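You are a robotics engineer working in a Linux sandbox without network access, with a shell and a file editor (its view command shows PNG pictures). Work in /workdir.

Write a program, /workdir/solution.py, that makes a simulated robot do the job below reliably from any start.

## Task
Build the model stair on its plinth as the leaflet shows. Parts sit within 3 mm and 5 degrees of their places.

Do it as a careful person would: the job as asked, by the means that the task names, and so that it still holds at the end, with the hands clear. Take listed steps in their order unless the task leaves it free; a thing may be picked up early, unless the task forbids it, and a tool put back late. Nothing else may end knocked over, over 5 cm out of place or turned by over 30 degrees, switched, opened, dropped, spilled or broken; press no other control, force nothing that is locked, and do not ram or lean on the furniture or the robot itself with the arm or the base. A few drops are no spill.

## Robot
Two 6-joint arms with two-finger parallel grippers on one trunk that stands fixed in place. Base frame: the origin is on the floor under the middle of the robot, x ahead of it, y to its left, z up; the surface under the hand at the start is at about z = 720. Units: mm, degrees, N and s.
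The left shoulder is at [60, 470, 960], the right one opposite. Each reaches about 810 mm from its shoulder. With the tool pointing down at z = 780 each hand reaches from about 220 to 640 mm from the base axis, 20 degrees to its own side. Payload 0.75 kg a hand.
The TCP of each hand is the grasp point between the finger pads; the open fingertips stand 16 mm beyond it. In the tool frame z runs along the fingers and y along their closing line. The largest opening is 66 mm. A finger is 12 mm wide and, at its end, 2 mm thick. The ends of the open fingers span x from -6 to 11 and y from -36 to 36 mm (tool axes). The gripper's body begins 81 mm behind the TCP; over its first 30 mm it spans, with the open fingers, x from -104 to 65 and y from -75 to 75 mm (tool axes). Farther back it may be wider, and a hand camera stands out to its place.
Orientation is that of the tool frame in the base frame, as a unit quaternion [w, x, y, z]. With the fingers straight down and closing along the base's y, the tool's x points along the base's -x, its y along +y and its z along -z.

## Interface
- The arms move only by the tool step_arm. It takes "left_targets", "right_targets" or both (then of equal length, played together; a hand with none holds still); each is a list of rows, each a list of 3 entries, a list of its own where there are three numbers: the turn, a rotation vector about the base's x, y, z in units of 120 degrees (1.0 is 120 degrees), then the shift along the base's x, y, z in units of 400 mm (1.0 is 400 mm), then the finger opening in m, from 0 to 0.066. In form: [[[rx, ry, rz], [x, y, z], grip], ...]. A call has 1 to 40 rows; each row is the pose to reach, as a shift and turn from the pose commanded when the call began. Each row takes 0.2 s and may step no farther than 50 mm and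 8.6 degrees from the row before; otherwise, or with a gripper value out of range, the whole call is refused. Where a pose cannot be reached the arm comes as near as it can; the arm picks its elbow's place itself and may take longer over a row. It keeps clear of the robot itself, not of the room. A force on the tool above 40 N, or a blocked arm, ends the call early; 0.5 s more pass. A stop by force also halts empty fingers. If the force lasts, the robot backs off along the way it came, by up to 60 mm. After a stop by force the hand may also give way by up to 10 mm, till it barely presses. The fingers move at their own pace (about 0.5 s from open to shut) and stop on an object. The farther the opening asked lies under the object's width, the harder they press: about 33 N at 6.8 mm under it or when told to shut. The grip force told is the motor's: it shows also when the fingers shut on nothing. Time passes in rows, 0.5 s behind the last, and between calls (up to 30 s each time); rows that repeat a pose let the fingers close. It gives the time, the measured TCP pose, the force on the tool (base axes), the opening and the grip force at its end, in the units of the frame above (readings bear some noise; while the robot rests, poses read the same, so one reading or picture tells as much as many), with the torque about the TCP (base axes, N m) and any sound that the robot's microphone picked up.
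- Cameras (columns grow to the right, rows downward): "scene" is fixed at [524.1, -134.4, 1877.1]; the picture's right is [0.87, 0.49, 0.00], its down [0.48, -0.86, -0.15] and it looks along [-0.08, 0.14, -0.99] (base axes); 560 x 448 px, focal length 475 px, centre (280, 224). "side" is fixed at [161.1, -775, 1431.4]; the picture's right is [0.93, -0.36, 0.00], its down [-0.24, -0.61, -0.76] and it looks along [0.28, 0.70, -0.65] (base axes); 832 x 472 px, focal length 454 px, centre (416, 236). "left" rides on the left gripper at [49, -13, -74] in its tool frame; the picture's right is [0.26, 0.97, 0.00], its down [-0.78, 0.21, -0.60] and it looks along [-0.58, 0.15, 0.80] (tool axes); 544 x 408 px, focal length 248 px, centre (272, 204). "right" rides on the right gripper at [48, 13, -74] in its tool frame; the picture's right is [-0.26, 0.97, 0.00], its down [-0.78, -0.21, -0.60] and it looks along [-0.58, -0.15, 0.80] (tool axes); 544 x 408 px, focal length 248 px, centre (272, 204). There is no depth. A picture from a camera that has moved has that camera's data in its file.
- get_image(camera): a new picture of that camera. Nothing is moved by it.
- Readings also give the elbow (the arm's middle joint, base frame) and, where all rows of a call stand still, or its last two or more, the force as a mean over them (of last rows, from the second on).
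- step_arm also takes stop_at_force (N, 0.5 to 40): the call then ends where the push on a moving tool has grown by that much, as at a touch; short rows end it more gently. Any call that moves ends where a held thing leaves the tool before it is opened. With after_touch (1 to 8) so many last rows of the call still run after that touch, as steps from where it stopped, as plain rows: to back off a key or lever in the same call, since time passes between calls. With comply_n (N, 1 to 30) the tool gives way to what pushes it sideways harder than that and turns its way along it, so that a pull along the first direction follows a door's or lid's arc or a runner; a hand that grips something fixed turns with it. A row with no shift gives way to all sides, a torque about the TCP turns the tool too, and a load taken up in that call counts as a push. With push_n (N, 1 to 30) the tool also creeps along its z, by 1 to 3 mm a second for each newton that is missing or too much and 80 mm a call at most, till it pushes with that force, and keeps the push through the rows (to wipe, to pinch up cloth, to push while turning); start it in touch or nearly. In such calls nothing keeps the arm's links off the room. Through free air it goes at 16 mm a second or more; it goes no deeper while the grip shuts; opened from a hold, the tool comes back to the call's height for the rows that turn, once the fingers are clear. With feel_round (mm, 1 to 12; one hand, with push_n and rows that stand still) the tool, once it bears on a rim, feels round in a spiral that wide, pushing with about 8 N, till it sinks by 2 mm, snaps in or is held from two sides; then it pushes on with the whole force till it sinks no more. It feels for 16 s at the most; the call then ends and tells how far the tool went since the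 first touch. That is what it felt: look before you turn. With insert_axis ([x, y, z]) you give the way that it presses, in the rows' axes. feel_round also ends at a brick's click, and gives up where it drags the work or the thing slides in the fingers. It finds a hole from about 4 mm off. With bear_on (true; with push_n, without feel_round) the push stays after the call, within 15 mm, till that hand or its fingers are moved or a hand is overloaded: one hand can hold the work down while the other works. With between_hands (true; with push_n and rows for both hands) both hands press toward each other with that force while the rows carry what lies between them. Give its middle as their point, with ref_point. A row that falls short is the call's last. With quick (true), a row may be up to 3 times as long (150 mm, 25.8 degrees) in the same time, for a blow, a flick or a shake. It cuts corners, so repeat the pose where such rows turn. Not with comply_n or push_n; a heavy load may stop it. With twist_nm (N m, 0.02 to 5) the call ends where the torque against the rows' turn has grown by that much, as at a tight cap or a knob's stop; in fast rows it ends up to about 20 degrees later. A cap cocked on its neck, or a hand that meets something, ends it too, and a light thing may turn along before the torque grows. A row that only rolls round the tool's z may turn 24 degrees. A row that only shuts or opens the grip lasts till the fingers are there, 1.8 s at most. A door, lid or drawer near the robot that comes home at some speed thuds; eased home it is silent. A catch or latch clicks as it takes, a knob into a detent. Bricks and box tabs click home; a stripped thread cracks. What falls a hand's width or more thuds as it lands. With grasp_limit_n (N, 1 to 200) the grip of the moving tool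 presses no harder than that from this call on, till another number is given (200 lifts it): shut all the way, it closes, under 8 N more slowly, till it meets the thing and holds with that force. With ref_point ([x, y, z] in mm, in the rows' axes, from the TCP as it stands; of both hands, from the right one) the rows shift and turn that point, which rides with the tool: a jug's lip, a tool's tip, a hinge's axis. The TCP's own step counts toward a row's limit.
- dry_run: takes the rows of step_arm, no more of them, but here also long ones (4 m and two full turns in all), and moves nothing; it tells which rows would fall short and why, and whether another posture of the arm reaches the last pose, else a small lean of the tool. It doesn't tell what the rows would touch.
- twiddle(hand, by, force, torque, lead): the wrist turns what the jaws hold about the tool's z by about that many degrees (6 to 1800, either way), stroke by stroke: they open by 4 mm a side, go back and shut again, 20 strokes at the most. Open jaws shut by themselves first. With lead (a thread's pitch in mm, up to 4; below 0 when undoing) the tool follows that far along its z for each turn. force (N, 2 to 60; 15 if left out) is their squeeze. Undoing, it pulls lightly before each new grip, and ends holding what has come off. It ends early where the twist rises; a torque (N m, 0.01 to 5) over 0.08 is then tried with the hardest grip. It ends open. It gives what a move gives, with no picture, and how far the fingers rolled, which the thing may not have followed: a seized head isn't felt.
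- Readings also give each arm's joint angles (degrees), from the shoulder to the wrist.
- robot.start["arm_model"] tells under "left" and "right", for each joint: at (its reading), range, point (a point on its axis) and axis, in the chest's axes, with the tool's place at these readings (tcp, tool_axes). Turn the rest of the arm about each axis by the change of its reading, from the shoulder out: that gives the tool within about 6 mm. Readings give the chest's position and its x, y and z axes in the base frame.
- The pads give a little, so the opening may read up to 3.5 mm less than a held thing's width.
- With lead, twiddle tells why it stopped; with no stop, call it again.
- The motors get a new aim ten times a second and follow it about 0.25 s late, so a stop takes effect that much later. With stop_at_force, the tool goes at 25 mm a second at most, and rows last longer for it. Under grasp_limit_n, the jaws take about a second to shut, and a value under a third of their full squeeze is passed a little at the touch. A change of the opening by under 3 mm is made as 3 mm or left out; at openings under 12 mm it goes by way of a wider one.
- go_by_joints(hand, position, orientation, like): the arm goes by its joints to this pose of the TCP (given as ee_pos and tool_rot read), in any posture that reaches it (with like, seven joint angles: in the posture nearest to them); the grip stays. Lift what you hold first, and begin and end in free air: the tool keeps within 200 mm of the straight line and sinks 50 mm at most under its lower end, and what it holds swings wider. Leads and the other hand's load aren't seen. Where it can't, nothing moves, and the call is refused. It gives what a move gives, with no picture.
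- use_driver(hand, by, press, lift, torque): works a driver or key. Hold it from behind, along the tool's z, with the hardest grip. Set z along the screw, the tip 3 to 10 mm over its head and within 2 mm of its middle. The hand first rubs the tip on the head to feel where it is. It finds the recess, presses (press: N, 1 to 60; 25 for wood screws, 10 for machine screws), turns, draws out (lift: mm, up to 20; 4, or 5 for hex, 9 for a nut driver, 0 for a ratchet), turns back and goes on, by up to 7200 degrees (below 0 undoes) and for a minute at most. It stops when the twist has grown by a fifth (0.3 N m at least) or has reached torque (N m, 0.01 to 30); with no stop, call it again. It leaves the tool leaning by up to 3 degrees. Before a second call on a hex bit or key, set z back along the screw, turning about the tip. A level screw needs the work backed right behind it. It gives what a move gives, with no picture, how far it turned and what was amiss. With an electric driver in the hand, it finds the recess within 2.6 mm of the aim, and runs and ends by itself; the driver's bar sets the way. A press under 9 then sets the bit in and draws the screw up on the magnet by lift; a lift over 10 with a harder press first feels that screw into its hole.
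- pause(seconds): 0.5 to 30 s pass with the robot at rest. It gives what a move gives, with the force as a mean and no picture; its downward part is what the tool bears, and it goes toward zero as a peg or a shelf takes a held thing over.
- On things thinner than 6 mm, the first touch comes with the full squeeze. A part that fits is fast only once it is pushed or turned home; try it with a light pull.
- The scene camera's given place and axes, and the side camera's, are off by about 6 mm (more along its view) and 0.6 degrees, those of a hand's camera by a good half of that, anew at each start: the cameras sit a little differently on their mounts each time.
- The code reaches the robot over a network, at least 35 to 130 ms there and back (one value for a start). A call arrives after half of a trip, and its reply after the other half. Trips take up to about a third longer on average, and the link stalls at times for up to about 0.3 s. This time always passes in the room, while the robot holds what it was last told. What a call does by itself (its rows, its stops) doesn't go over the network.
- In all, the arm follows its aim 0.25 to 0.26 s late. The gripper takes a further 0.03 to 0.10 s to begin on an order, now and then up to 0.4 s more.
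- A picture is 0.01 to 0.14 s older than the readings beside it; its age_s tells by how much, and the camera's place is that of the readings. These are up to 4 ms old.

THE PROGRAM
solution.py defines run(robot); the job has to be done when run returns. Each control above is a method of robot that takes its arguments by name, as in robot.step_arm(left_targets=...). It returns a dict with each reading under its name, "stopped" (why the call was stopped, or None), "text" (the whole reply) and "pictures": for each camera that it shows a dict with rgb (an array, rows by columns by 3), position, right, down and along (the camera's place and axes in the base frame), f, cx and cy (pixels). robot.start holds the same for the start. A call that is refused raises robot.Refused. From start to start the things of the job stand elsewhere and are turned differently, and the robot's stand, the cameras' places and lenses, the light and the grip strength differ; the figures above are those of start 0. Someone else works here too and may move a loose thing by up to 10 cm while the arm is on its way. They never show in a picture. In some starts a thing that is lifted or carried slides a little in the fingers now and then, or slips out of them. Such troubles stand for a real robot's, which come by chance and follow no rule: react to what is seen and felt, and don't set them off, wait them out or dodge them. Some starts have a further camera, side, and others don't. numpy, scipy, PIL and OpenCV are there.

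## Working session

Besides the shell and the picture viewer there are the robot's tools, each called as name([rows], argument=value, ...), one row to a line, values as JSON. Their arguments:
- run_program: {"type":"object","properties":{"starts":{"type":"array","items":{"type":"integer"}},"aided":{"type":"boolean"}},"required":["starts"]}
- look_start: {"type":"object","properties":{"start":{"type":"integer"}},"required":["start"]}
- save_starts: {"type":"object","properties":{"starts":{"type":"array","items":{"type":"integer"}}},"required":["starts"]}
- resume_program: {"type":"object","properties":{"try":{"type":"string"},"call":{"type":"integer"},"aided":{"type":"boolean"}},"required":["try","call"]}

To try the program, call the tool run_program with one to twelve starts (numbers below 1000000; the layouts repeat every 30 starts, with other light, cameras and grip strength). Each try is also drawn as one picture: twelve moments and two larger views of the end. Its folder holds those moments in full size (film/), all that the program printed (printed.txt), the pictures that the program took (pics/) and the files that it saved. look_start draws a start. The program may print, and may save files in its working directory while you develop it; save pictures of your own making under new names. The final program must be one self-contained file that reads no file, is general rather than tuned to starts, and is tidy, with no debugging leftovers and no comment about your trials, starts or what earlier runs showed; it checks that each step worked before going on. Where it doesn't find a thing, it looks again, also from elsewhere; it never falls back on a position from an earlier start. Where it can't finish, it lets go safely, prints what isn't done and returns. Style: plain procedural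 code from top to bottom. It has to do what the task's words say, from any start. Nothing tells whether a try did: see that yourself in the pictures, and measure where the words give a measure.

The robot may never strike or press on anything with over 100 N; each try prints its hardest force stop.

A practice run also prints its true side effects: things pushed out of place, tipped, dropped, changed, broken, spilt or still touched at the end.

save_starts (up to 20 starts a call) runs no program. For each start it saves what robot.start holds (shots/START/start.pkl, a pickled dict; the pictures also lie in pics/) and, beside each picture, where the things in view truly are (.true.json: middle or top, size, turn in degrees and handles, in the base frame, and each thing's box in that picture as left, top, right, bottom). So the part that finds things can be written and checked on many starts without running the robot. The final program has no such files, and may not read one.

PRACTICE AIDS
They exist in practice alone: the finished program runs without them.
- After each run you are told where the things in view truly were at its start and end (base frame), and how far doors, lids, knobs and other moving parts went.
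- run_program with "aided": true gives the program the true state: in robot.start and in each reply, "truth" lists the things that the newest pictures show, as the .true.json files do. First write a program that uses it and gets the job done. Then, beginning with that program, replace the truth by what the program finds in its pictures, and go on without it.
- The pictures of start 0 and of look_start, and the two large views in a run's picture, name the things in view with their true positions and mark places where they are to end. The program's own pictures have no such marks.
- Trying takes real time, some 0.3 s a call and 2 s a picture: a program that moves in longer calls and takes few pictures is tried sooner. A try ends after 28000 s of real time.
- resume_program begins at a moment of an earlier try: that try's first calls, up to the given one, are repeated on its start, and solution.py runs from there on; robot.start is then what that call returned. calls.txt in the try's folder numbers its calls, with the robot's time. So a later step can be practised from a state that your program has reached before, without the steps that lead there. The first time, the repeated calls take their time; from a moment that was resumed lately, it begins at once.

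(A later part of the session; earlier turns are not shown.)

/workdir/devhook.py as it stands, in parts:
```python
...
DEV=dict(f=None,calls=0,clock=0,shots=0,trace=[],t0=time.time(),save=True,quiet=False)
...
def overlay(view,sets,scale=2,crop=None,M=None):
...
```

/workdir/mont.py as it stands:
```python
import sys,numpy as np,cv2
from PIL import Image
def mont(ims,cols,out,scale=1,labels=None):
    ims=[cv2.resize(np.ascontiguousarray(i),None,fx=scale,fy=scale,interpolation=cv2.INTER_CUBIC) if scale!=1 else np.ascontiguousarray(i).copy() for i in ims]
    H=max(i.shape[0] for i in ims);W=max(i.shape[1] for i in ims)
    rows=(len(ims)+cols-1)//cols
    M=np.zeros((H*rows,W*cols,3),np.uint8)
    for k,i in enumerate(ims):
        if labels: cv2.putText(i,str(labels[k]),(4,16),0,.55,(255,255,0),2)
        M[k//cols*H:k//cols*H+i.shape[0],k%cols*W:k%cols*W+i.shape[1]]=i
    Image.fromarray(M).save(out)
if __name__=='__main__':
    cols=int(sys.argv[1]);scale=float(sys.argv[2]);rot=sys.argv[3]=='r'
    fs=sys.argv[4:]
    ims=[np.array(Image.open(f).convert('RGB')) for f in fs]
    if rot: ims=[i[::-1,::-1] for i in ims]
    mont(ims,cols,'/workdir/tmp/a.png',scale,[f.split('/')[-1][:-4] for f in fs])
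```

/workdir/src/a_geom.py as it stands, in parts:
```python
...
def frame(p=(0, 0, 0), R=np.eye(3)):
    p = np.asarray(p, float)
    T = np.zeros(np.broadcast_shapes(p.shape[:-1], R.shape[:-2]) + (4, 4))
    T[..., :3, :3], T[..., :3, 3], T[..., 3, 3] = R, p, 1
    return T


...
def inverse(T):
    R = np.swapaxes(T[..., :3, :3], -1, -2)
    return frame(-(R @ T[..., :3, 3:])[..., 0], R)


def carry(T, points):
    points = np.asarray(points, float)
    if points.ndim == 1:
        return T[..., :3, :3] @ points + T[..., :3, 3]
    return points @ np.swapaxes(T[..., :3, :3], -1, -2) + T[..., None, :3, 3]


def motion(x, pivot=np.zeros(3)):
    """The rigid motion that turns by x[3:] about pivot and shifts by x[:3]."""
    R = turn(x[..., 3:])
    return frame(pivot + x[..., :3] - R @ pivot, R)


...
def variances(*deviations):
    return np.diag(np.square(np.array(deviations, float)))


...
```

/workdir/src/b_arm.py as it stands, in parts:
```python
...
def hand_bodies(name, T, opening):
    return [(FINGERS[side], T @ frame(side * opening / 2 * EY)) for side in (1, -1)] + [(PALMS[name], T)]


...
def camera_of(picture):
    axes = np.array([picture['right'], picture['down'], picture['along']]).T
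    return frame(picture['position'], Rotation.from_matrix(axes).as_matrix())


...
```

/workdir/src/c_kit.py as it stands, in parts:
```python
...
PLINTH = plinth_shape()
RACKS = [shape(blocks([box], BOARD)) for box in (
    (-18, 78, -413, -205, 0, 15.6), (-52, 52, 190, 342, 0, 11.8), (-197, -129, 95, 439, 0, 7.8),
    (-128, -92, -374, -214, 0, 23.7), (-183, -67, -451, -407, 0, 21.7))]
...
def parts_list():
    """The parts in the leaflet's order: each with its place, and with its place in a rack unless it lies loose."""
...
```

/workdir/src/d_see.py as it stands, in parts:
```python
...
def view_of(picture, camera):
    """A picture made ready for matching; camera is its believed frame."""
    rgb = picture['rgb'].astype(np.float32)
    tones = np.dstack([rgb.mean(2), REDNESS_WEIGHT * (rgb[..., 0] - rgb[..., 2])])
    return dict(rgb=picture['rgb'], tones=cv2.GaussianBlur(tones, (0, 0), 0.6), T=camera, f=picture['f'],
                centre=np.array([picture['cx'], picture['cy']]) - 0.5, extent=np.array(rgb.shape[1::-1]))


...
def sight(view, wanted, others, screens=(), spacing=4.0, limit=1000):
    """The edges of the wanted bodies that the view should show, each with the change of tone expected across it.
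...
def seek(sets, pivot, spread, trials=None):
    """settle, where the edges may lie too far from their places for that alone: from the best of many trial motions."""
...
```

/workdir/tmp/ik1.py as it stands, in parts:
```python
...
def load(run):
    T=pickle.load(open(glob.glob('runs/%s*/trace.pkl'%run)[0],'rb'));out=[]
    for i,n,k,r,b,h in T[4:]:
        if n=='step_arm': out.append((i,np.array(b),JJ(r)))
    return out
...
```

View /workdir/tmp/a.png

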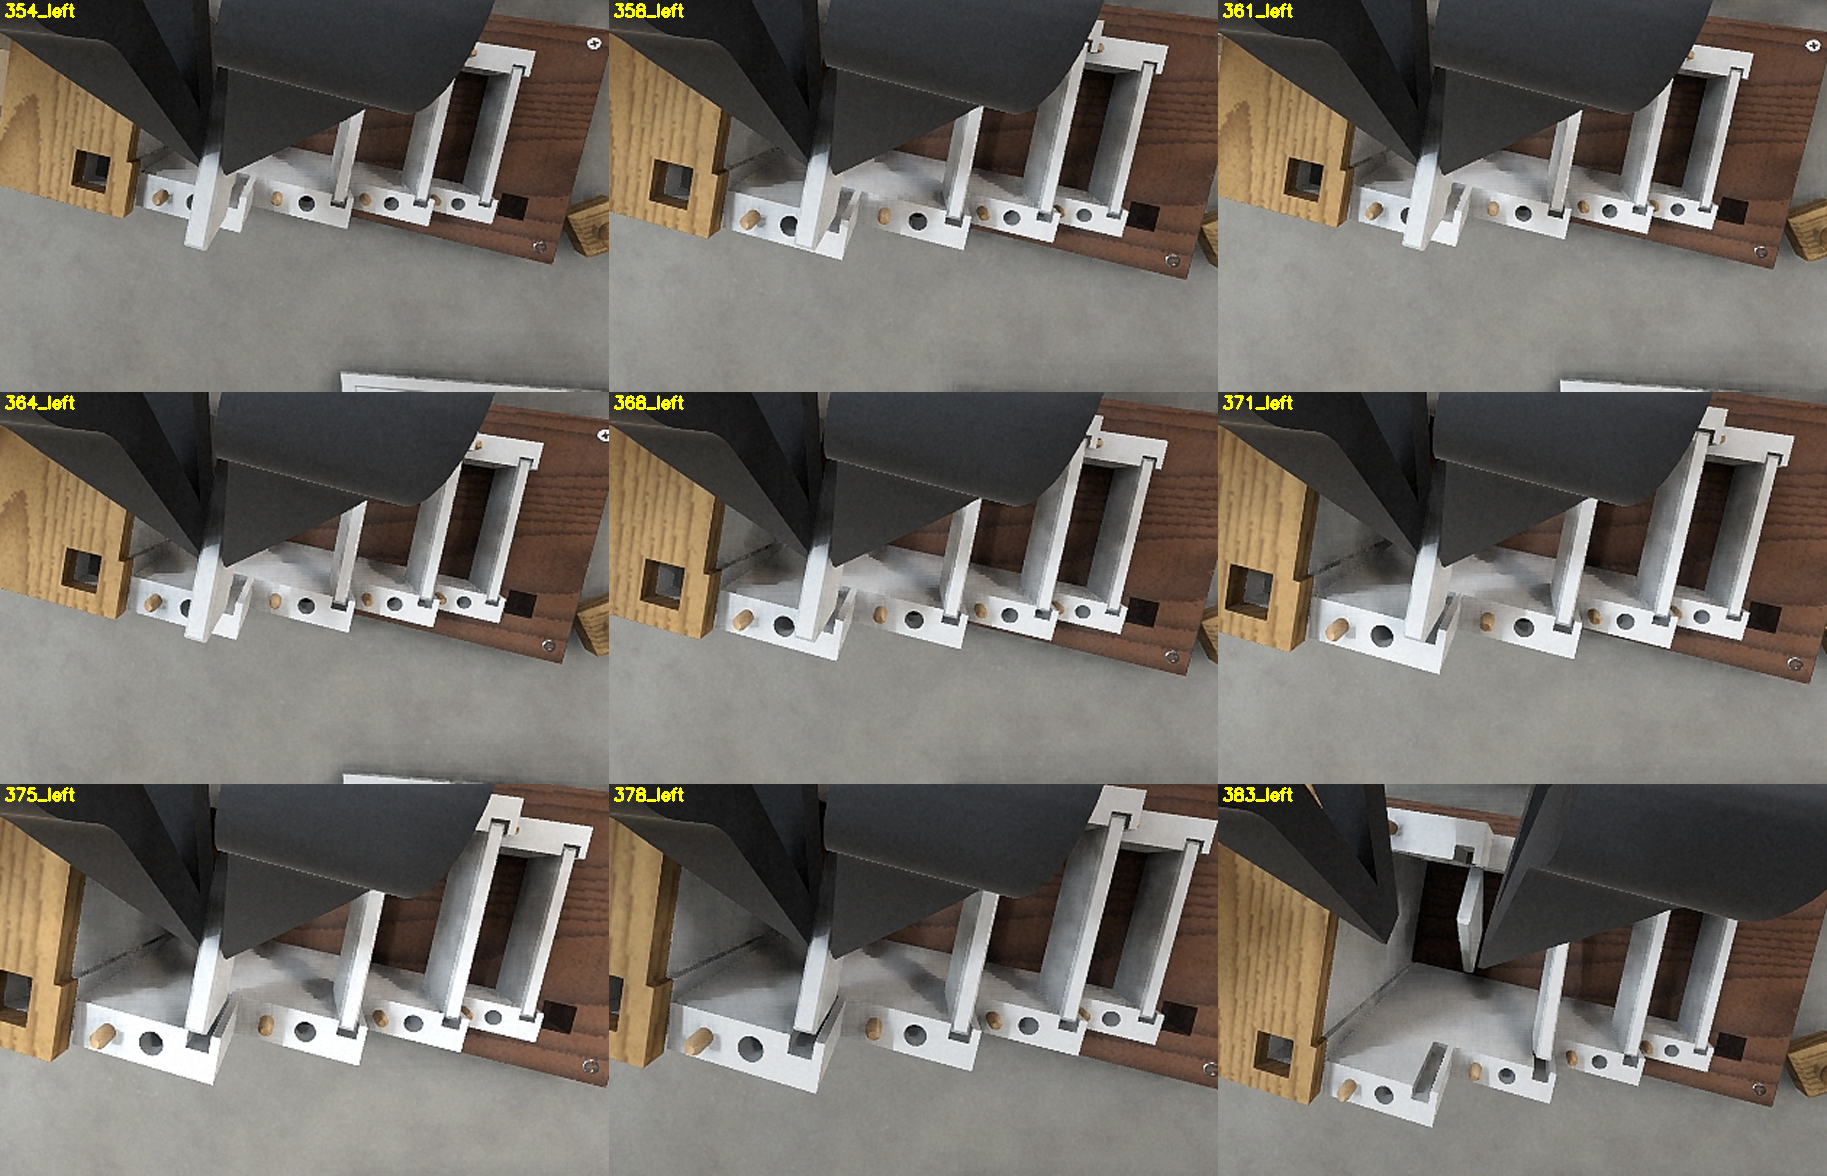

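```bash
cd /workdir && cat tmp/t_125.py; cat dev.py; cat src/d_see.py
```

```text
import sys; sys.path.insert(0,'/workdir')
exec(open('/workdir/dev.py').read())
import json
DEV['quiet']=True
class Fake:
    def __init__(s,run): s.run=run; s.n=None
    def get_image(s,camera):
        f='/workdir/runs/%s/pics/%03d_%s'%(s.run,s.n,camera)
        p=json.load(open(f+'.json'));p['rgb']=np.array(Image.open(f+'.png').convert('RGB'))
        return dict(pictures={camera:p})
world=dict(parts=parts_list(),fixed=[(f,np.eye(4)) for f in [PLINTH]+RACKS])
load_state(world,'/workdir/runs/048_start125/st/plain_string.pkl')
world['robot']=R=Fake('047_start125');arm=world['arms']['right'];arm['width']=66
part=world['parts'][0];part.update(T=None,racked=False,rests=part['kind']['rests'])
home=part['racks'][0];kind=part['kind']
def show(found):
    for s,T in found[:4]: print('   %.2f'%s,gap(T,home,carry(home,kind['middle'])).round(1))
R.n=54;arm['q']=PARK
found=candidates(world,[traced(world,scene_view(world),part,None)],part,count=3);show(found)
views=[]
for n in map(int,sys.argv[1:]):
    R.n=n;part['T']=found[0][1];middle=carry(part['T'],kind['middle'])
    world['doubt'][42:48,42:48]=ARM_DOUBT[18:,18:]
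    views=views[-1:]+[traced(world,steady_view(world,arm),part,(middle,size(kind['extent'])/2+25))]
    found=candidates(world,views,part,[T for _,T in found[:4]]);print(n);show(found)
    T=found[0][1]
    print('  colour',[round(own_colour(v,kind,T),2) for v in views],'room',room(carry(T[None],kind['skin']),0,things(world,part)),'unlike',unlike(kind,T,home))
import sys,pickle,glob,time
sys.path.insert(0,'/workdir')
from mont import mont
RESUME=None;LAST=99;DROP=[]
for _f in sorted(glob.glob('/workdir/src/*.py'))+['/workdir/devhook.py']: exec(compile(open(_f).read(),_f,'exec'),globals())
DEV['save']=False
def load_shot(run,n):
    d=pickle.load(open(glob.glob('/workdir/runs/%s*/dbg/%d.pkl'%(run,n))[0],'rb'))
    v=view_of(dict(rgb=cv2.imdecode(d['png'],1),f=d['f'],cx=d['centre'][0]+.5,cy=d['centre'][1]+.5),d['T'])
    d['view']=v;d['edges']={k:(x.astype(float) if x.dtype==np.float32 else x) for k,x in d['edges'].items()};d['edges']['view']=v
    return d
def world_at(run,d,tag=None):
    """world as at a shot (arms at their believed tool poses)"""
    world=dict(parts=parts_list(),fixed=[(f,np.eye(4)) for f in [PLINTH]+RACKS])
    load_state(world,sorted(glob.glob('/workdir/runs/%s*/st/%s.pkl'%(run,tag or '*')))[0])
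    P=d['poses']
    for n,a in world['arms'].items():
        a['width']=P[n][1];a['q']=joints_for(a,P[n][0]);a['held']=None
    for p in world['parts']:
        p['T']=None
        if p['name'] in P:
            T,p['done'],p['holder']=P[p['name']]
            p['T']=T if not p['holder'] else inverse(P[p['holder']][0])@T
            if p['holder']: world['arms'][p['holder']]['held']=p
    return world
# ---------------------------------------------------------------- matching shapes to pictures

# Brightness and redness (red less blue) of each stuff's upturned face.
TONES = np.array([(125, 3), (215, 0), (125, 90), (72, 42), (130, 50), (35, 12), (35, 0), (200, 0)], float)
REDNESS_WEIGHT = 1.3


def view_of(picture, camera):
    """A picture made ready for matching; camera is its believed frame."""
    rgb = picture['rgb'].astype(np.float32)
    tones = np.dstack([rgb.mean(2), REDNESS_WEIGHT * (rgb[..., 0] - rgb[..., 2])])
    return dict(rgb=picture['rgb'], tones=cv2.GaussianBlur(tones, (0, 0), 0.6), T=camera, f=picture['f'],
                centre=np.array([picture['cx'], picture['cy']]) - 0.5, extent=np.array(rgb.shape[1::-1]))


def project(view, points):
    q = (points - view['T'][:3, 3]) @ view['T'][:3, :3]
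    depth = np.maximum(q[..., 2], 1e-3)
    return q[..., :2] / depth[..., None] * view['f'] + view['centre'], depth


def rays_of(view, pixels):
    flat = (np.asarray(pixels, float) - view['centre']) / view['f']
    return np.concatenate([flat, np.ones(flat.shape[:-1] + (1,))], -1) @ view['T'][:3, :3].T


def outline(form, T, eye):
    """Points and tangents on a body's edges and, as seen from eye, on the outlines of its round pieces."""
    x, y, z, r, slope, stuff = form['rounds'].T
    o = carry(inverse(T), eye)
    cosine = (r + slope * (o[2] - z)) / (np.hypot(o[0] - x, o[1] - y) + 1e-9)
    points, tangents = [form['points']], [form['tangents']]
    inner, side = [np.where(form['rim'], HOLE, -1)], [np.cross(EZ, form['tangents'])]
    for sign in (1, -1):
        angle = np.arctan2(o[1] - y, o[0] - x) + sign * np.arccos(np.clip(cosine, -1, 1))
        c, s, seen = np.cos(angle), np.sin(angle), np.abs(cosine) < 0.97
        points.append(np.c_[x + r * c, y + r * s, z][seen])
        tangents.append(unit(np.c_[slope * c, slope * s, np.ones(len(c))])[seen])
        inner.append(stuff[seen].astype(int))
        side.append(unit(np.c_[-c, -s, slope])[seen])
    R = T[:3, :3].T
    return carry(T, np.vstack(points)), np.vstack(tangents) @ R, np.concatenate(inner), np.vstack(side) @ R


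def sight(view, wanted, others, screens=(), spacing=4.0, limit=1000):
    """The edges of the wanted bodies that the view should show, each with the change of tone expected across it.

    Others may hide them; screens are bodies known only roughly, near which nothing is taken."""
    eye, bodies = view['T'][:3, 3], list(wanted) + list(others)
    points, tangents, inner, side = map(np.concatenate, zip(*(outline(form, T, eye) for form, T in wanted)))
    pixels, depth = project(view, points)
    along = project(view, points + 0.5 * tangents)[0] - pixels
    inside = (pixels > 5).all(1) & (pixels < view['extent'] - 6).all(1)
    keep = np.flatnonzero((depth > 25) & inside & (size(along) * depth > 0.125 * view['f']))
    keep = keep[thinned(np.c_[pixels[keep], spacing * np.abs(unit(along[keep])), depth[keep]], spacing)]
    keep = keep[cast(bodies, eye, points[keep] - eye)[0] > 1 - 0.35 / depth[keep]]
    keep = keep[np.linspace(0, len(keep) - 1, min(len(keep), 2 * limit)).astype(int)]
    for offset in ((0, 0), (5, 0), (-5, 0), (0, 5), (0, -5)) if screens else ():
        keep = keep[cast(screens, eye, rays_of(view, pixels[keep] + offset))[0] > depth[keep] + 12]
    points, tangents, inner, side, pixels, depth = (a[keep] for a in (points, tangents, inner, side, pixels, depth))
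    across = unit(along[keep])[:, ::-1] * [-1, 1]
    inward = np.sign(((project(view, points + 0.3 * side)[0] - pixels) * across).sum(1))
    sides = []
    for sign in (-1, 1):
        reach, stuff, normal = cast(bodies + list(screens), eye, rays_of(view, pixels + sign * 0.7 * across))
        own = (inner >= 0) & (inward == sign)
        stuff[own], normal[own], reach[own] = inner[own], EX, depth[own]
        sides.append((stuff, normal, TONES[stuff] * (0.68 + 0.32 * np.maximum(normal[:, 2:], -0.5)), reach))
    (stuff_a, normal_a, tone_a, reach_a), (stuff_b, normal_b, tone_b, reach_b) = sides
    change = (tone_b - tone_a) * [1, REDNESS_WEIGHT]
    sure = (stuff_a != stuff_b) & (size(change) > 0.15 * (tone_a[:, 0] + tone_b[:, 0]))
    change = np.where(sure[:, None], change, (tone_a + tone_b) * [1, REDNESS_WEIGHT])
    keep = (stuff_a != stuff_b) | ((normal_a * normal_b).sum(1) < 0.9) | (np.abs(reach_b - reach_a) > 0.03 * depth)
    keep = np.flatnonzero(keep)
    keep = keep[thinned(np.c_[pixels[keep], spacing * np.abs(across[keep]), spacing * sure[keep]], spacing)]
    keep = keep[np.linspace(0, len(keep) - 1, min(len(keep), limit)).astype(int)]
    return dict(view=view, points=points[keep], tangents=tangents[keep], across=across[keep], sure=sure[keep],
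                change=unit(change[keep]), weight=np.where(sure[keep], 1, 0.25), rim=inner[keep] == HOLE)


def some(edges, keep):
    return {key: value if key == 'view' else value[keep] for key, value in edges.items()}


def strength_of(edges, steps):
    """How well changes of tone (edge by place by tone) agree with those expected: 0 to 1, and the contrast.

    Where both sides are of one stuff, only the brightness may change, either way."""
    bright, red = edges['change'].T[..., None]
    along, astray = steps[..., 0] * bright + steps[..., 1] * red, np.abs(steps[..., 1] * bright - steps[..., 0] * red)
    agree = np.maximum(np.where(edges['sure'][:, None], along, np.abs(along) - 1.5 * astray), 0)
    return agree ** 2 / (agree ** 2 + 0.12 ** 2), agree


def cross_sections(edges, M, reach):
    """The picture sampled across each edge once moved by M: pixels, directions, offsets, match and contrast."""
    view, points = edges['view'], carry(M, edges['points'])
    pixels = project(view, points)[0]
    along = unit(project(view, points + 0.5 * edges['tangents'] @ M[:3, :3].T)[0] - pixels)
    across = along[:, ::-1] * [-1, 1]
    offsets = np.arange(-reach - 1, reach + 1.01, 0.5)
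    tones = 0
    for slide in (-1.3, 0, 1.3):
        at = (pixels[:, None] + offsets[:, None] * across[:, None] + slide * along[:, None]).astype(np.float32)
        tones = tones + cv2.remap(view['tones'], at, None, cv2.INTER_LINEAR, borderMode=cv2.BORDER_REPLICATE) / 3
    level = cv2.blur(tones[..., 0], (13, 1), borderType=cv2.BORDER_REPLICATE)[:, 2:-2, None]
    return (pixels, across, offsets[2:-2], *strength_of(edges, (tones[:, 4:] - tones[:, :-4]) / (level + 25)))


def peaks_of(offsets, match, contrast):
    """The local maxima of each cross-section: their exact offsets and their match (0 elsewhere)."""
    before, here, after = contrast[:, :-2], contrast[:, 1:-1], contrast[:, 2:]
    peak = (here > before) & (here >= after)
    shift = np.where(peak, 0.25 * (before - after) / np.minimum(before - 2 * here + after, -1e-9), 0)
    return offsets[1:-1] + shift, np.where(peak, match[:, 1:-1], 0)


def slopes_of(view, points, across, pivot):
    """How far points move along across (pixels) for each mm of shift and each degree of turn about pivot."""
    R = view['T'][:3, :3]
    q = (points - view['T'][:3, 3]) @ R
    q[:, 2] = np.maximum(q[:, 2], 5)
    pull = np.c_[across, -(across * q[:, :2]).sum(1) / q[:, 2]] * (view['f'] / q[:, 2:]) @ R.T
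    return np.c_[pull, np.radians(np.cross(points - pivot, pull))]


def settle(sets, pivot, spread, start=np.zeros(6), widths=(2.0, 1.3, 0.8), mean=np.zeros(6)):
    """The rigid motion of the edges in sets that fits their pictures best.

    spread is the covariance of that motion's shift and turn about pivot, beforehand, about mean.
    Gives the shift and turn, their covariance, and how well the edges match: 0 to 1."""
    x, belief, trust = start, np.linalg.inv(spread), np.concatenate([edges['weight'] for edges in sets])
    for width in widths:
        M, lines = motion(x, pivot), []
        for edges in sets:
            _, across, offsets, match, contrast = cross_sections(edges, M, np.ceil(2.5 * width + 1))
            slopes = slopes_of(edges['view'], carry(M, edges['points']), across, pivot + x[:3])
            lines.append((slopes, *peaks_of(offsets, match, contrast)))
        slopes, places, match = map(np.concatenate, zip(*lines))
        step = np.zeros(6)
        for _ in range(4):
            near = match * np.exp(-0.5 * ((places - (slopes @ step)[:, None]) / width) ** 2)
            weight = near.sum(1)
            aim = (near * places).sum(1) / (weight + 1e-9)
            weight = weight / (weight + 0.3) * trust ** min(0.7 * width, 2) / (2 * width) ** 2
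            total = belief + slopes.T @ (slopes * weight[:, None])
            step = np.linalg.solve(total, slopes.T @ (weight * aim) - belief @ (x - mean))
        x = np.r_[x[:3] + step[:3], turn_of(turn(step[3:]) @ turn(x[3:]))]
    return x, np.linalg.inv(total), near.max(1) @ trust / np.where(trust < 1, trust / 2, trust).sum()


def scan(edges, pivot, trials, blur):
    """A rough match, summed over the edges, for each of their trial shifts and turns."""
    view, total, scores = edges['view'], edges['weight'].sum(), []
    edges = some(edges, np.sort(np.argsort(np.arange(len(edges['weight'])) * 0.618 % 1 / edges['weight'])[:250]))
    soft = cv2.GaussianBlur(view['tones'], (0, 0), blur)
    field = np.dstack([cv2.Sobel(soft, -1, 1, 0), cv2.Sobel(soft, -1, 0, 1)]) * (0.2 * blur) / (soft[..., :1] + 25)
    for chunk in np.array_split(trials, len(trials) // 400 + 1):
        M = motion(chunk, pivot)
        pixels = project(view, carry(M, edges['points']))[0]
        along = unit(project(view, carry(M, edges['points'] + 0.5 * edges['tangents']))[0] - pixels)
        at = sampled(field, pixels)
        steps = at[..., 2:] * along[..., :1] - at[..., :2] * along[..., 1:]
        scores.append(np.average(strength_of(edges, steps.transpose(1, 0, 2))[0], 0, edges['weight']))
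    return total * np.concatenate(scores)


def distinct_best(scores, places, apart, count):
    """The indices of the highest scores among sets of points that lie that far from each other."""
    scores, best = np.array(scores, float), []
    for _ in range(count):
        best.append(scores.argmax())
        scores[size(places - places[best[-1]]).mean(1) < apart] -= 1e4
    return best


def seek(sets, pivot, spread, trials=None):
    """settle, where the edges may lie too far from their places for that alone: from the best of many trial motions."""
    root = np.linalg.cholesky(spread).T
    few = [(edges['view'], edges['points'][::len(edges['points']) // 12 + 1]) for edges in sets]
    span = np.sqrt(((spots_of(few, pivot, 0.1 * root) - spots_of(few, pivot, np.zeros(6))) ** 2).sum((0, 2)).mean()) * 10
    if span < 1.5:
        return settle(sets, pivot, spread)
    if trials is None:
        trials = CHANCE.normal(size=(int(min(3000, 30 * span ** 2)), 6)) @ root * 1.25
    for blur, count, width in ((min(5, 1 + span / 5), 24, 0.3), (min(3, 1 + span / 10), 10, 0.12), (1.5, 4, 0)):
        scores = sum(scan(edges, pivot, trials, blur) for edges in sets)
        best = distinct_best(scores, spots_of(few, pivot, trials), 1.5 * blur, count)
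        near = CHANCE.normal(size=(int(np.clip(5 * span, 12, 70)), 1, 6)) @ root * width * min(1, 25 / span)
        starts, trials = trials[best], np.vstack([trials[best], (trials[best] + near).reshape(-1, 6)])
    results = [settle(sets, pivot, spread, start, (4.0, 3.0, 2.0, 1.3, 0.8)) for start in [np.zeros(6), *starts]]
    total = sum(edges['weight'].sum() for edges in sets)
    return max(results + [settle(sets, pivot, spread)], key=lambda r: total * r[2] - r[0] @ np.linalg.solve(spread, r[0]))


def spots_of(few, pivot, x):
    return np.concatenate([project(view, carry(motion(x, pivot), points))[0] for view, points in few], -2)


def sampled(field, pixels):
    return cv2.remap(field, np.clip(pixels, -9, 9999).astype(np.float32), None, cv2.INTER_LINEAR)


def grid(*spans):
    """Trial motions: every combination of six (half range, step) spans; 0 for one that stays fixed."""
    axes = [np.arange(-(s[0] // s[1]), s[0] // s[1] + 1) * s[1] if s else [0.0] for s in spans]
    return np.stack(np.meshgrid(*axes, indexing='ij'), -1).reshape(-1, 6)
```

```bash
cd /workdir && cat src/b_arm.py
```

```text
# ---------------------------------------------------------------- the arms
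# Joint angles are waist, shoulder, elbow and three of the wrist, each counted about +z or +y of its link.

SHOULDERS = dict(left=(60, 470, 960), right=(60, -470, 960))
LOWEST, HIGHEST = np.array([-150, -70, 24, -166, 10, -166]), np.array([150, 66, 170, 166, 112, 166])
PLAY, SOFTNESS = np.array([0.12, 0.2, 0.14, 0.09, 0.11, 0.08]), np.array([0, 1, 0.8, 4.4, 1.7, 0])
LEVERS = np.array([11, 11, 9, 3.5, 4.5, 2.5])
ARM_DOUBT = variances(1.2, 1, 1, 3, 3, 3, 14, 14, 10, 0.5, 0.5, 0.7, 1, 1, 1, 0.4, 0.4, 0.4, 0.5, 0.5, 0.5, 0.12, 0.12, 0.12)
WIDEST = 66


def links_of(q):
    """The frames of upper arm, forearm and tool, seen from the shoulder."""
    waist, shoulder, elbow, roll, pitch, twist = np.moveaxis(q, -1, 0)
    upper = spin(EZ, waist) @ spin(EY, shoulder)
    fore = upper @ frame((60, 0, 300)) @ spin(EY, elbow)
    return upper, fore, fore @ frame(300 * EZ) @ spin(EZ, roll) @ spin(EY, pitch) @ spin(EZ, twist) @ frame(199.7 * EZ)


def joints_of(T):
    """The joint angles for tool frames seen from the shoulder; what is out of reach gives a straight elbow."""
    x, y, z = np.moveaxis(carry(T, -199.7 * EZ), -1, 0)
    upper, crook = np.hypot(60, 300), np.arctan2(60, 300)
    bend = np.arccos(np.clip((x * x + y * y + z * z - upper ** 2 - 300 ** 2) / (600 * upper), -1, 1))
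    lean = np.arctan2(np.hypot(x, y), z) - np.arctan2(300 * np.sin(bend), upper + 300 * np.cos(bend))
    waist = np.arctan2(y, x)
    R = (spin(EY, -np.degrees(lean + bend)) @ spin(EZ, -np.degrees(waist)) @ T)[..., :3, :3]
    return np.degrees(np.stack([waist, lean - crook, bend + crook, np.arctan2(R[..., 1, 2], R[..., 0, 2]),
                                np.arccos(np.clip(R[..., 2, 2], -1, 1)), np.arctan2(R[..., 2, 1], -R[..., 2, 0])], -1))


def leeway(q):
    return np.minimum(q - LOWEST, HIGHEST - q).min(-1)


def tool_at(arm, q, errors=None):
    """Where the tool truly is at joint readings q.

    The errors are six joint offsets and the shifts and turns of the shoulder, of the tool, and of the tool just here."""
    e = arm['errors'] if errors is None else errors
    return arm['base'] @ motion(e[..., 6:12]) @ links_of(q + e[..., :6])[2] @ motion(e[..., 12:18] + e[..., 18:])


def joints_for(arm, T):
    e = arm['errors']
    return joints_of(inverse(arm['base'] @ motion(e[6:12])) @ T @ inverse(motion(e[12:18] + e[18:]))) - e[:6]


def tool(arm):
    return tool_at(arm, arm['q'])


def finger_shape(side, whole):
    tip, heel = corners_of(-1.6, 8.5, 0, 1.9, 16, 16), corners_of(-19.5, 18.1, 5.1, 24.1, -33.3, -33.3)
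    knuckle = corners_of(-26, 30.5, 6, 27, -52, -42) + corners_of(-21, 22, 8.5, 28, -57, -57)
    pieces = [tip + heel, heel + knuckle, corners_of(-20.6, 20.3, 8.5, 27.5, -81, -57)]
    return shape([hull(np.multiply(p, (1, side, 1)), BLACK) for p in pieces[:3 if whole else 1]], step=3 if whole else 1.5)


def palm_shape(side):
    return shape(blocks([(-23, 26, -75, 75, -112, -81), (-36, 36, -60, 60, -114, -107), (-40, 25, -28, 28, -215, -112),
                         (45, 66, 13 * side - 12, 13 * side + 12, -92, -70), (-112, -62, -23, 23, -137, -93),
                         (-70, -36, -15, 15, -150, -115)], BLACK), step=8)


FINGERS = {side: finger_shape(side, True) for side in (1, -1)}
BLADES = {side: finger_shape(side, False) for side in (1, -1)}
PALMS = dict(left=palm_shape(-1), right=palm_shape(1))
UPPER_ARM = shape(blocks([(-30, 30, -36, 36, -30, 330), (30, 90, -36, 36, 265, 335)], BLACK), step=20)
FOREARM = shape(blocks([(-32, 32, -36, 36, -30, 325)], BLACK), step=20)
FINGER_SKIN = skin_of(FINGERS[1], 6)
PALM_SKINS = {name: skin_of(form, 14) for name, form in PALMS.items()}
UPPER_SKIN, FORE_SKIN = skin_of(UPPER_ARM, 35), skin_of(FOREARM, 30)


def finger_points(opening):
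    """Points on both fingers in the tool frame, for one opening or for each of several."""
    one = FINGER_SKIN + np.multiply.outer(opening, EY / 2)[..., None, :]
    return np.concatenate([one, one * (1, -1, 1)], -2)


def hand_bodies(name, T, opening):
    return [(FINGERS[side], T @ frame(side * opening / 2 * EY)) for side in (1, -1)] + [(PALMS[name], T)]


def limbs_at(arm, q):
    upper, fore, _ = links_of(q + arm['errors'][:6])
    base = arm['base'] @ motion(arm['errors'][6:12])
    return base @ upper, base @ fore


def arm_bodies(arm):
    upper, fore = limbs_at(arm, arm['q'])
    return hand_bodies(arm['name'], tool(arm), arm['width']) + [(UPPER_ARM, upper), (FOREARM, fore)]


def read_tool(reading, name):
    w, x, y, z = reading[name + '_tool_rot']
    return frame(np.subtract(reading[name + '_ee_pos'], SHOULDERS[name]), Rotation.from_quat([x, y, z, w]).as_matrix())


def camera_of(picture):
    axes = np.array([picture['right'], picture['down'], picture['along']]).T
    return frame(picture['position'], Rotation.from_matrix(axes).as_matrix())


def new_arm(start, name, errors, span):
    """All that is known of an arm; its errors are that span of the world's."""
    T = read_tool(start, name)
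    mount = inverse(frame(SHOULDERS[name]) @ T) @ camera_of(start['pictures'][name])
    q = joints_of(T)
    return dict(name=name, base=frame(SHOULDERS[name]), q=q, aim=q, width=start[name + '_width'], opening=WIDEST,
                held=None, read=T, skew=np.zeros(6), read_mount=mount, mount=mount, errors=errors[span], span=span,
                sag=np.zeros(6), play=np.zeros(6), heading=np.zeros(6))


def take_readings(world, reply):
    """Notes where the arms are and what they have lost; the error that a tool has just where it stands fades as it moves on."""
    for name, arm in world['arms'].items():
        arm['read'] = read_tool(reply, name)
        q, local = joints_of(arm['read'] @ motion(arm['skew'])), slice(arm['span'].stop - 6, arm['span'].stop)
        kept = np.exp(-size((q - arm['q']) * LEVERS) / 150)
        world['errors'][local] *= kept
        world['doubt'][local] *= kept
        world['doubt'][:, local] *= kept
        world['doubt'][local, local] += (1 - kept ** 2) * ARM_DOUBT[18:, 18:]
        arm.update(q=q, width=reply[name + '_width'])
        part = arm['held']
        if part and arm['opening'] == 0 and arm['width'] < 0.4 * part['width']:
            log('LOST', part['name'], arm['width'], (tool(arm) @ part['T'])[:3, 3])  #D
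            part.update(T=None, last=(tool(arm) @ part['T'])[:3, 3], holder=None, rests=part['kind']['rests'])
            arm['held'] = None
    return reply


def set_aim(world, arm, reading):
    """Commands the pose at which the arm stands, so that its aim is known from here on."""
    name = arm['name']
    arm['aim'] = joints_of(read_tool(reading, name))
    try:
        take_readings(world, world['robot'].go_by_joints(hand=name, position=reading[name + '_ee_pos'],
                                                         orientation=reading[name + '_tool_rot'],
                                                         like=reading[name + '_joint angles']))
    except world['robot'].Refused as refusal:
        print(f'The {name} arm stays as it stands: {refusal}')
    log('aim set', name, arm['aim'], arm['q'] - arm['aim'])  #D


def aim_for(arm, q, heading):
    """The aim that brings the joints to rest at q: it leads each by its sag and, the way it heads, by its friction."""
    upper, fore, T = links_of(q)
    elbow, wrist, hand = fore[:3, 3], carry(fore, 300 * EZ), carry(T, -100 * EZ)
    moments = [0 * EZ, 7 * elbow + 10 * wrist + 11 * hand, 10 * wrist + 11 * hand - 21 * elbow] + [11 * (hand - wrist)] * 3
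    axes = [EZ, upper[:3, 1], fore[:3, 1], fore[:3, 2], (fore @ spin(EZ, q[3]))[:3, 1], T[:3, 2]]
    sag = SOFTNESS * (np.cross(moments, EZ) * axes).sum(1) / 1e4
    return q + sag + arm['sag'] + heading * (PLAY + 0.55 * np.abs(sag) + arm['play'])


def steps_between(a, b, pace):
    """Joint angles that lead from a to b in rows of a length that goes with pace."""
    way = links_of(np.linspace(a, b, 25))[2]
    shift, twist = size(np.diff(way[:, :3, 3], axis=0)), size(turn_of(way[1:] @ inverse(way[:-1])))
    count = int(24 * max(shift.max() / 46, twist.max() / 8, np.abs(b - a).max() / 24 / 12) / pace) + 1
    return list(np.linspace(a, b, count + 1)[1:])


def send(world, arm, aims):
    """Leads an arm's aim through joint angles; tells whether it got there with all that it held."""
    rows, held = [row for a, b in zip([arm['aim']] + aims, aims) for row in steps_between(a, b, 1)], arm['held']
    while rows:
        batch, rows = np.array(rows[:40]), rows[40:]
        steps = gap(links_of(batch)[2], links_of(arm['aim'])[2])
        targets = [[list(step[3:] / 120), list(step[:3] / 400), arm['opening'] / 1000] for step in steps]
        DEV['batch'] = batch  #D
        reply = take_readings(world, world['robot'].step_arm(**{arm['name'] + '_targets': targets}))
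        arm['aim'] = batch[-1]
        if reply['stopped']:
            log('STOPPED', arm['name'], reply['stopped'], reply[arm['name'] + '_ft_force'], arm['width'])  #D
            set_aim(world, arm, reply)
        if reply['stopped'] or arm['held'] is not held:
            return False
    return True


def drive(world, arm, path, pace):
    """Takes the joints through path, and at its end lets go of the lead that their friction needs."""
    aims, heading = [], np.zeros(6)
    for a, b in zip([arm['q']] + list(path), path):
        turned = np.where(np.abs(b - a) * LEVERS > 0.25, np.sign(b - a), heading)
        aims += [aim_for(arm, q, turned) for q in [a] * (turned != heading).any().item() + steps_between(a, b, pace)]
        heading = turned
    arm['heading'] = heading
    return send(world, arm, aims + [aims[-1]] * 2 + [aim_for(arm, path[-1], 0)])


def learn(arm, goal):
    """Corrects the arm's leads by how far its last move missed the joint angles goal."""
    miss = 0.28 * np.clip(goal - arm['q'], -0.6, 0.6) * np.abs(arm['heading'])
    arm['sag'] = 0.97 * arm['sag'] + 0.75 * miss
    arm['play'] = 0.97 * arm['play'] + 0.25 * miss * arm['heading']


def follow(world, arm, poses, pace):
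    """Moves the tool in straight lines through poses."""
    path = []
    for begin, end in zip([tool(arm), *poses], poses):
        step = gap(end, begin)
        count = int(max(size(step[:3]) / 20, size(step[3:]) / 4)) + 1
        path += list(joints_for(arm, motion(np.outer(np.arange(1, count + 1) / count, step), begin[:3, 3]) @ begin))
    smooth = np.abs(np.diff([arm['q']] + path, axis=0)).max() < 40
    return smooth and leeway(np.array(path)).min() > -6 and drive(world, arm, path, pace)


def glide(world, arm, T, pace=0.3):
    """Moves the tool through free air to T, and learns from how it arrives."""
    arrived = follow(world, arm, [T], pace)
    learn(arm, joints_for(arm, T) if arrived else arm['q'])
    return arrived


def set_fingers(world, arm, opening):
    if opening != arm['opening']:
        arm['opening'] = opening
        send(world, arm, [arm['aim']] * 3)
```

```bash
cd /workdir && cat > tmp/t_151.py <<'EOF'
import sys; sys.path.insert(0,'/workdir')
exec(open('/workdir/dev.py').read())
import json
DEV['quiet']=True
run='050_start151';base=frame((-515,-49,-720))
def pic(n,c):
    f='/workdir/runs/%s/pics/%03d_%s'%(run,n,c)
    p=json.load(open(f+'.json'));p['rgb']=np.array(Image.open(f+'.png').convert('RGB'));return p
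parts=parts_list();fixed=[(f,np.eye(4)) for f in [PLINTH]+RACKS]
P={p['name']:(p['kind']['form'],p['place']) for p in parts}
corr={};ims=[];lab=[]
mount=None
st=pickle.load(open(glob.glob('/workdir/runs/048_start125/st/plain_string.pkl')[0],'rb'))
for n in map(int,sys.argv[2:]):
    c=sys.argv[1];p=pic(n,c);cam=base@camera_of(p);mount=st['arms'][c]['mount']
    T=corr.get(c,np.eye(4))@cam
    standing=[P[k] for k in('plain string','bored string','riser 1','riser 2','riser 3')]
    for k,sp in enumerate([variances(12,12,12,3,3,3) if c not in corr else variances(3,3,3,1,1,1),variances(2,2,2,1,1,1),variances(1,1,1,.5,.5,.5)]):
        v=view_of(p,T);scr=hand_bodies(c,T@inverse(mount),6 if c=='left' and 349<n<380 else 30 if c=='left' else 66)[:2]
        e=sight(v,fixed+standing if k<2 else fixed,[] if k<2 else standing,scr);pv=e['points'].mean(0)
        x,_,m=seek([e],pv,sp);T=inverse(motion(x,pv))@T
    corr[c]=T@inverse(cam);v=view_of(p,T);out='%d fixed %.2f tool %s'%(n,m,(T@inverse(mount))[:3,3].round(1));sets=[sight(v,fixed,standing,scr)]
    for name in('bored string','plain string','riser 3'):
        f,T0=P[name];e=sight(v,[(f,T0)],fixed+[s for s in standing if s is not P[name]],scr,3);pv=T0[:3,3]
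        if len(e['points'])<8: continue
        x,_,m=seek([e],pv,variances(.4,.4,.5,.3,2.5,.3) if 'string' in name else variances(2,.5,1,.5,3,.5));out+=' | %s %.2f %s'%(name[:5],m,x.round(1))
        e['points']=carry(motion(x,pv),e['points']);sets.append(e)
    print(out);ims.append(overlay(v,sets,1.5)[::-1,::-1]);lab.append(n)
mont(ims[-4:],2,'/workdir/tmp/a.png',1,lab[-4:])
EOF
OMP_NUM_THREADS=1 python3 tmp/t_151.py left 326 351 354 358 361 364 368 371 375 378 383
```

```text
326 fixed 0.64 tool [-21.7  -0.9 151.5] | bored 0.76 [ 0.   0.5  0.5 -0.1  1.1 -0. ] | plain 0.82 [-0.   0.3 -0.  -0.2 -1.1 -0. ] | riser 0.96 [ 0.6  0.5 -0.2  0.3 -0.7 -0.2]
351 fixed 0.62 tool [  6.4 -40.6 185.5] | bored 0.83 [ 0.1  0.2  0.3 -0.   2.2 -0. ] | plain 0.02 [-0.   0.  -0.  -0.  -0.4 -0. ] | riser 1.01 [-0.   0.1  0.1 -0.1 -0.2  0. ]
354 fixed 0.67 tool [  9.3 -44.3 180.2] | bored 0.74 [ 0.1  0.1  0.1 -0.1  2.4 -0. ] | plain 0.02 [ 0.  -0.  -0.   0.   0.5  0. ]
358 fixed 0.68 tool [  9.4 -45.1 161.9] | bored 0.80 [0.  0.2 0.3 0.  3.3 0.1] | plain 0.07 [-0.   0.   0.   0.  -0.2  0. ]
361 fixed 0.69 tool [  7.3 -44.4 177.3] | bored 0.76 [ 0.   0.1  0.2 -0.   3.3  0. ] | plain 0.02 [-0. -0. -0.  0.  0.  0.]
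364 fixed 0.68 tool [  8.  -44.2 173.9] | bored 0.75 [ 0.   0.1  0.2 -0.   3.3  0. ] | plain 0.02 [-0.  0.  0. -0. -1. -0.]
368 fixed 0.41 tool [ -0.3 -44.6 157.8] | bored 0.80 [-0.2  0.3  0.7  0.2  0.4  0.2] | plain 0.02 [ 0.   0.  -0.  -0.   0.1 -0. ] | riser 1.16 [-0.  -0.2 -0.2  0.1  0.7 -0.1]
371 fixed 0.61 tool [  6.9 -43.5 149.1] | bored 0.78 [-0.   0.4  0.4 -0.1  2.8  0.1] | plain 0.49 [-0.1  0.1  0.1  0.1  0.   0.1] | riser 0.91 [-0.1  0.2  0.1 -0.1  0.1 -0. ]
375 fixed 0.60 tool [  5.5 -42.9 140. ] | bored 0.77 [ 0.   0.4  0.4 -0.2  2.6  0.1] | plain 0.57 [-0.1 -0.  -0.  -0.   0.1  0.1] | riser 0.90 [-0.1  0.3  0.2 -0.1 -0.1  0. ]
378 fixed 0.59 tool [  7.6 -42.9 133.3] | bored 0.76 [-0.1  0.4  0.5 -0.1  2.7  0.1] | plain 0.47 [-0.   0.2  0.2  0.1  0.1  0.1] | riser 0.88 [ 0.1  0.3  0.3 -0.  -0.2  0. ]
383 fixed 0.77 tool [-25.8 -42.  166.9] | bored 0.81 [ 0.   0.3  0.4 -0.1  3.9  0.1] | plain 0.60 [-0.   0.2 -0.  -0.2 -2.1 -0. ] | riser 1.08 [-0.  -0.2 -0.1  0.1 -0.1  0. ]
```

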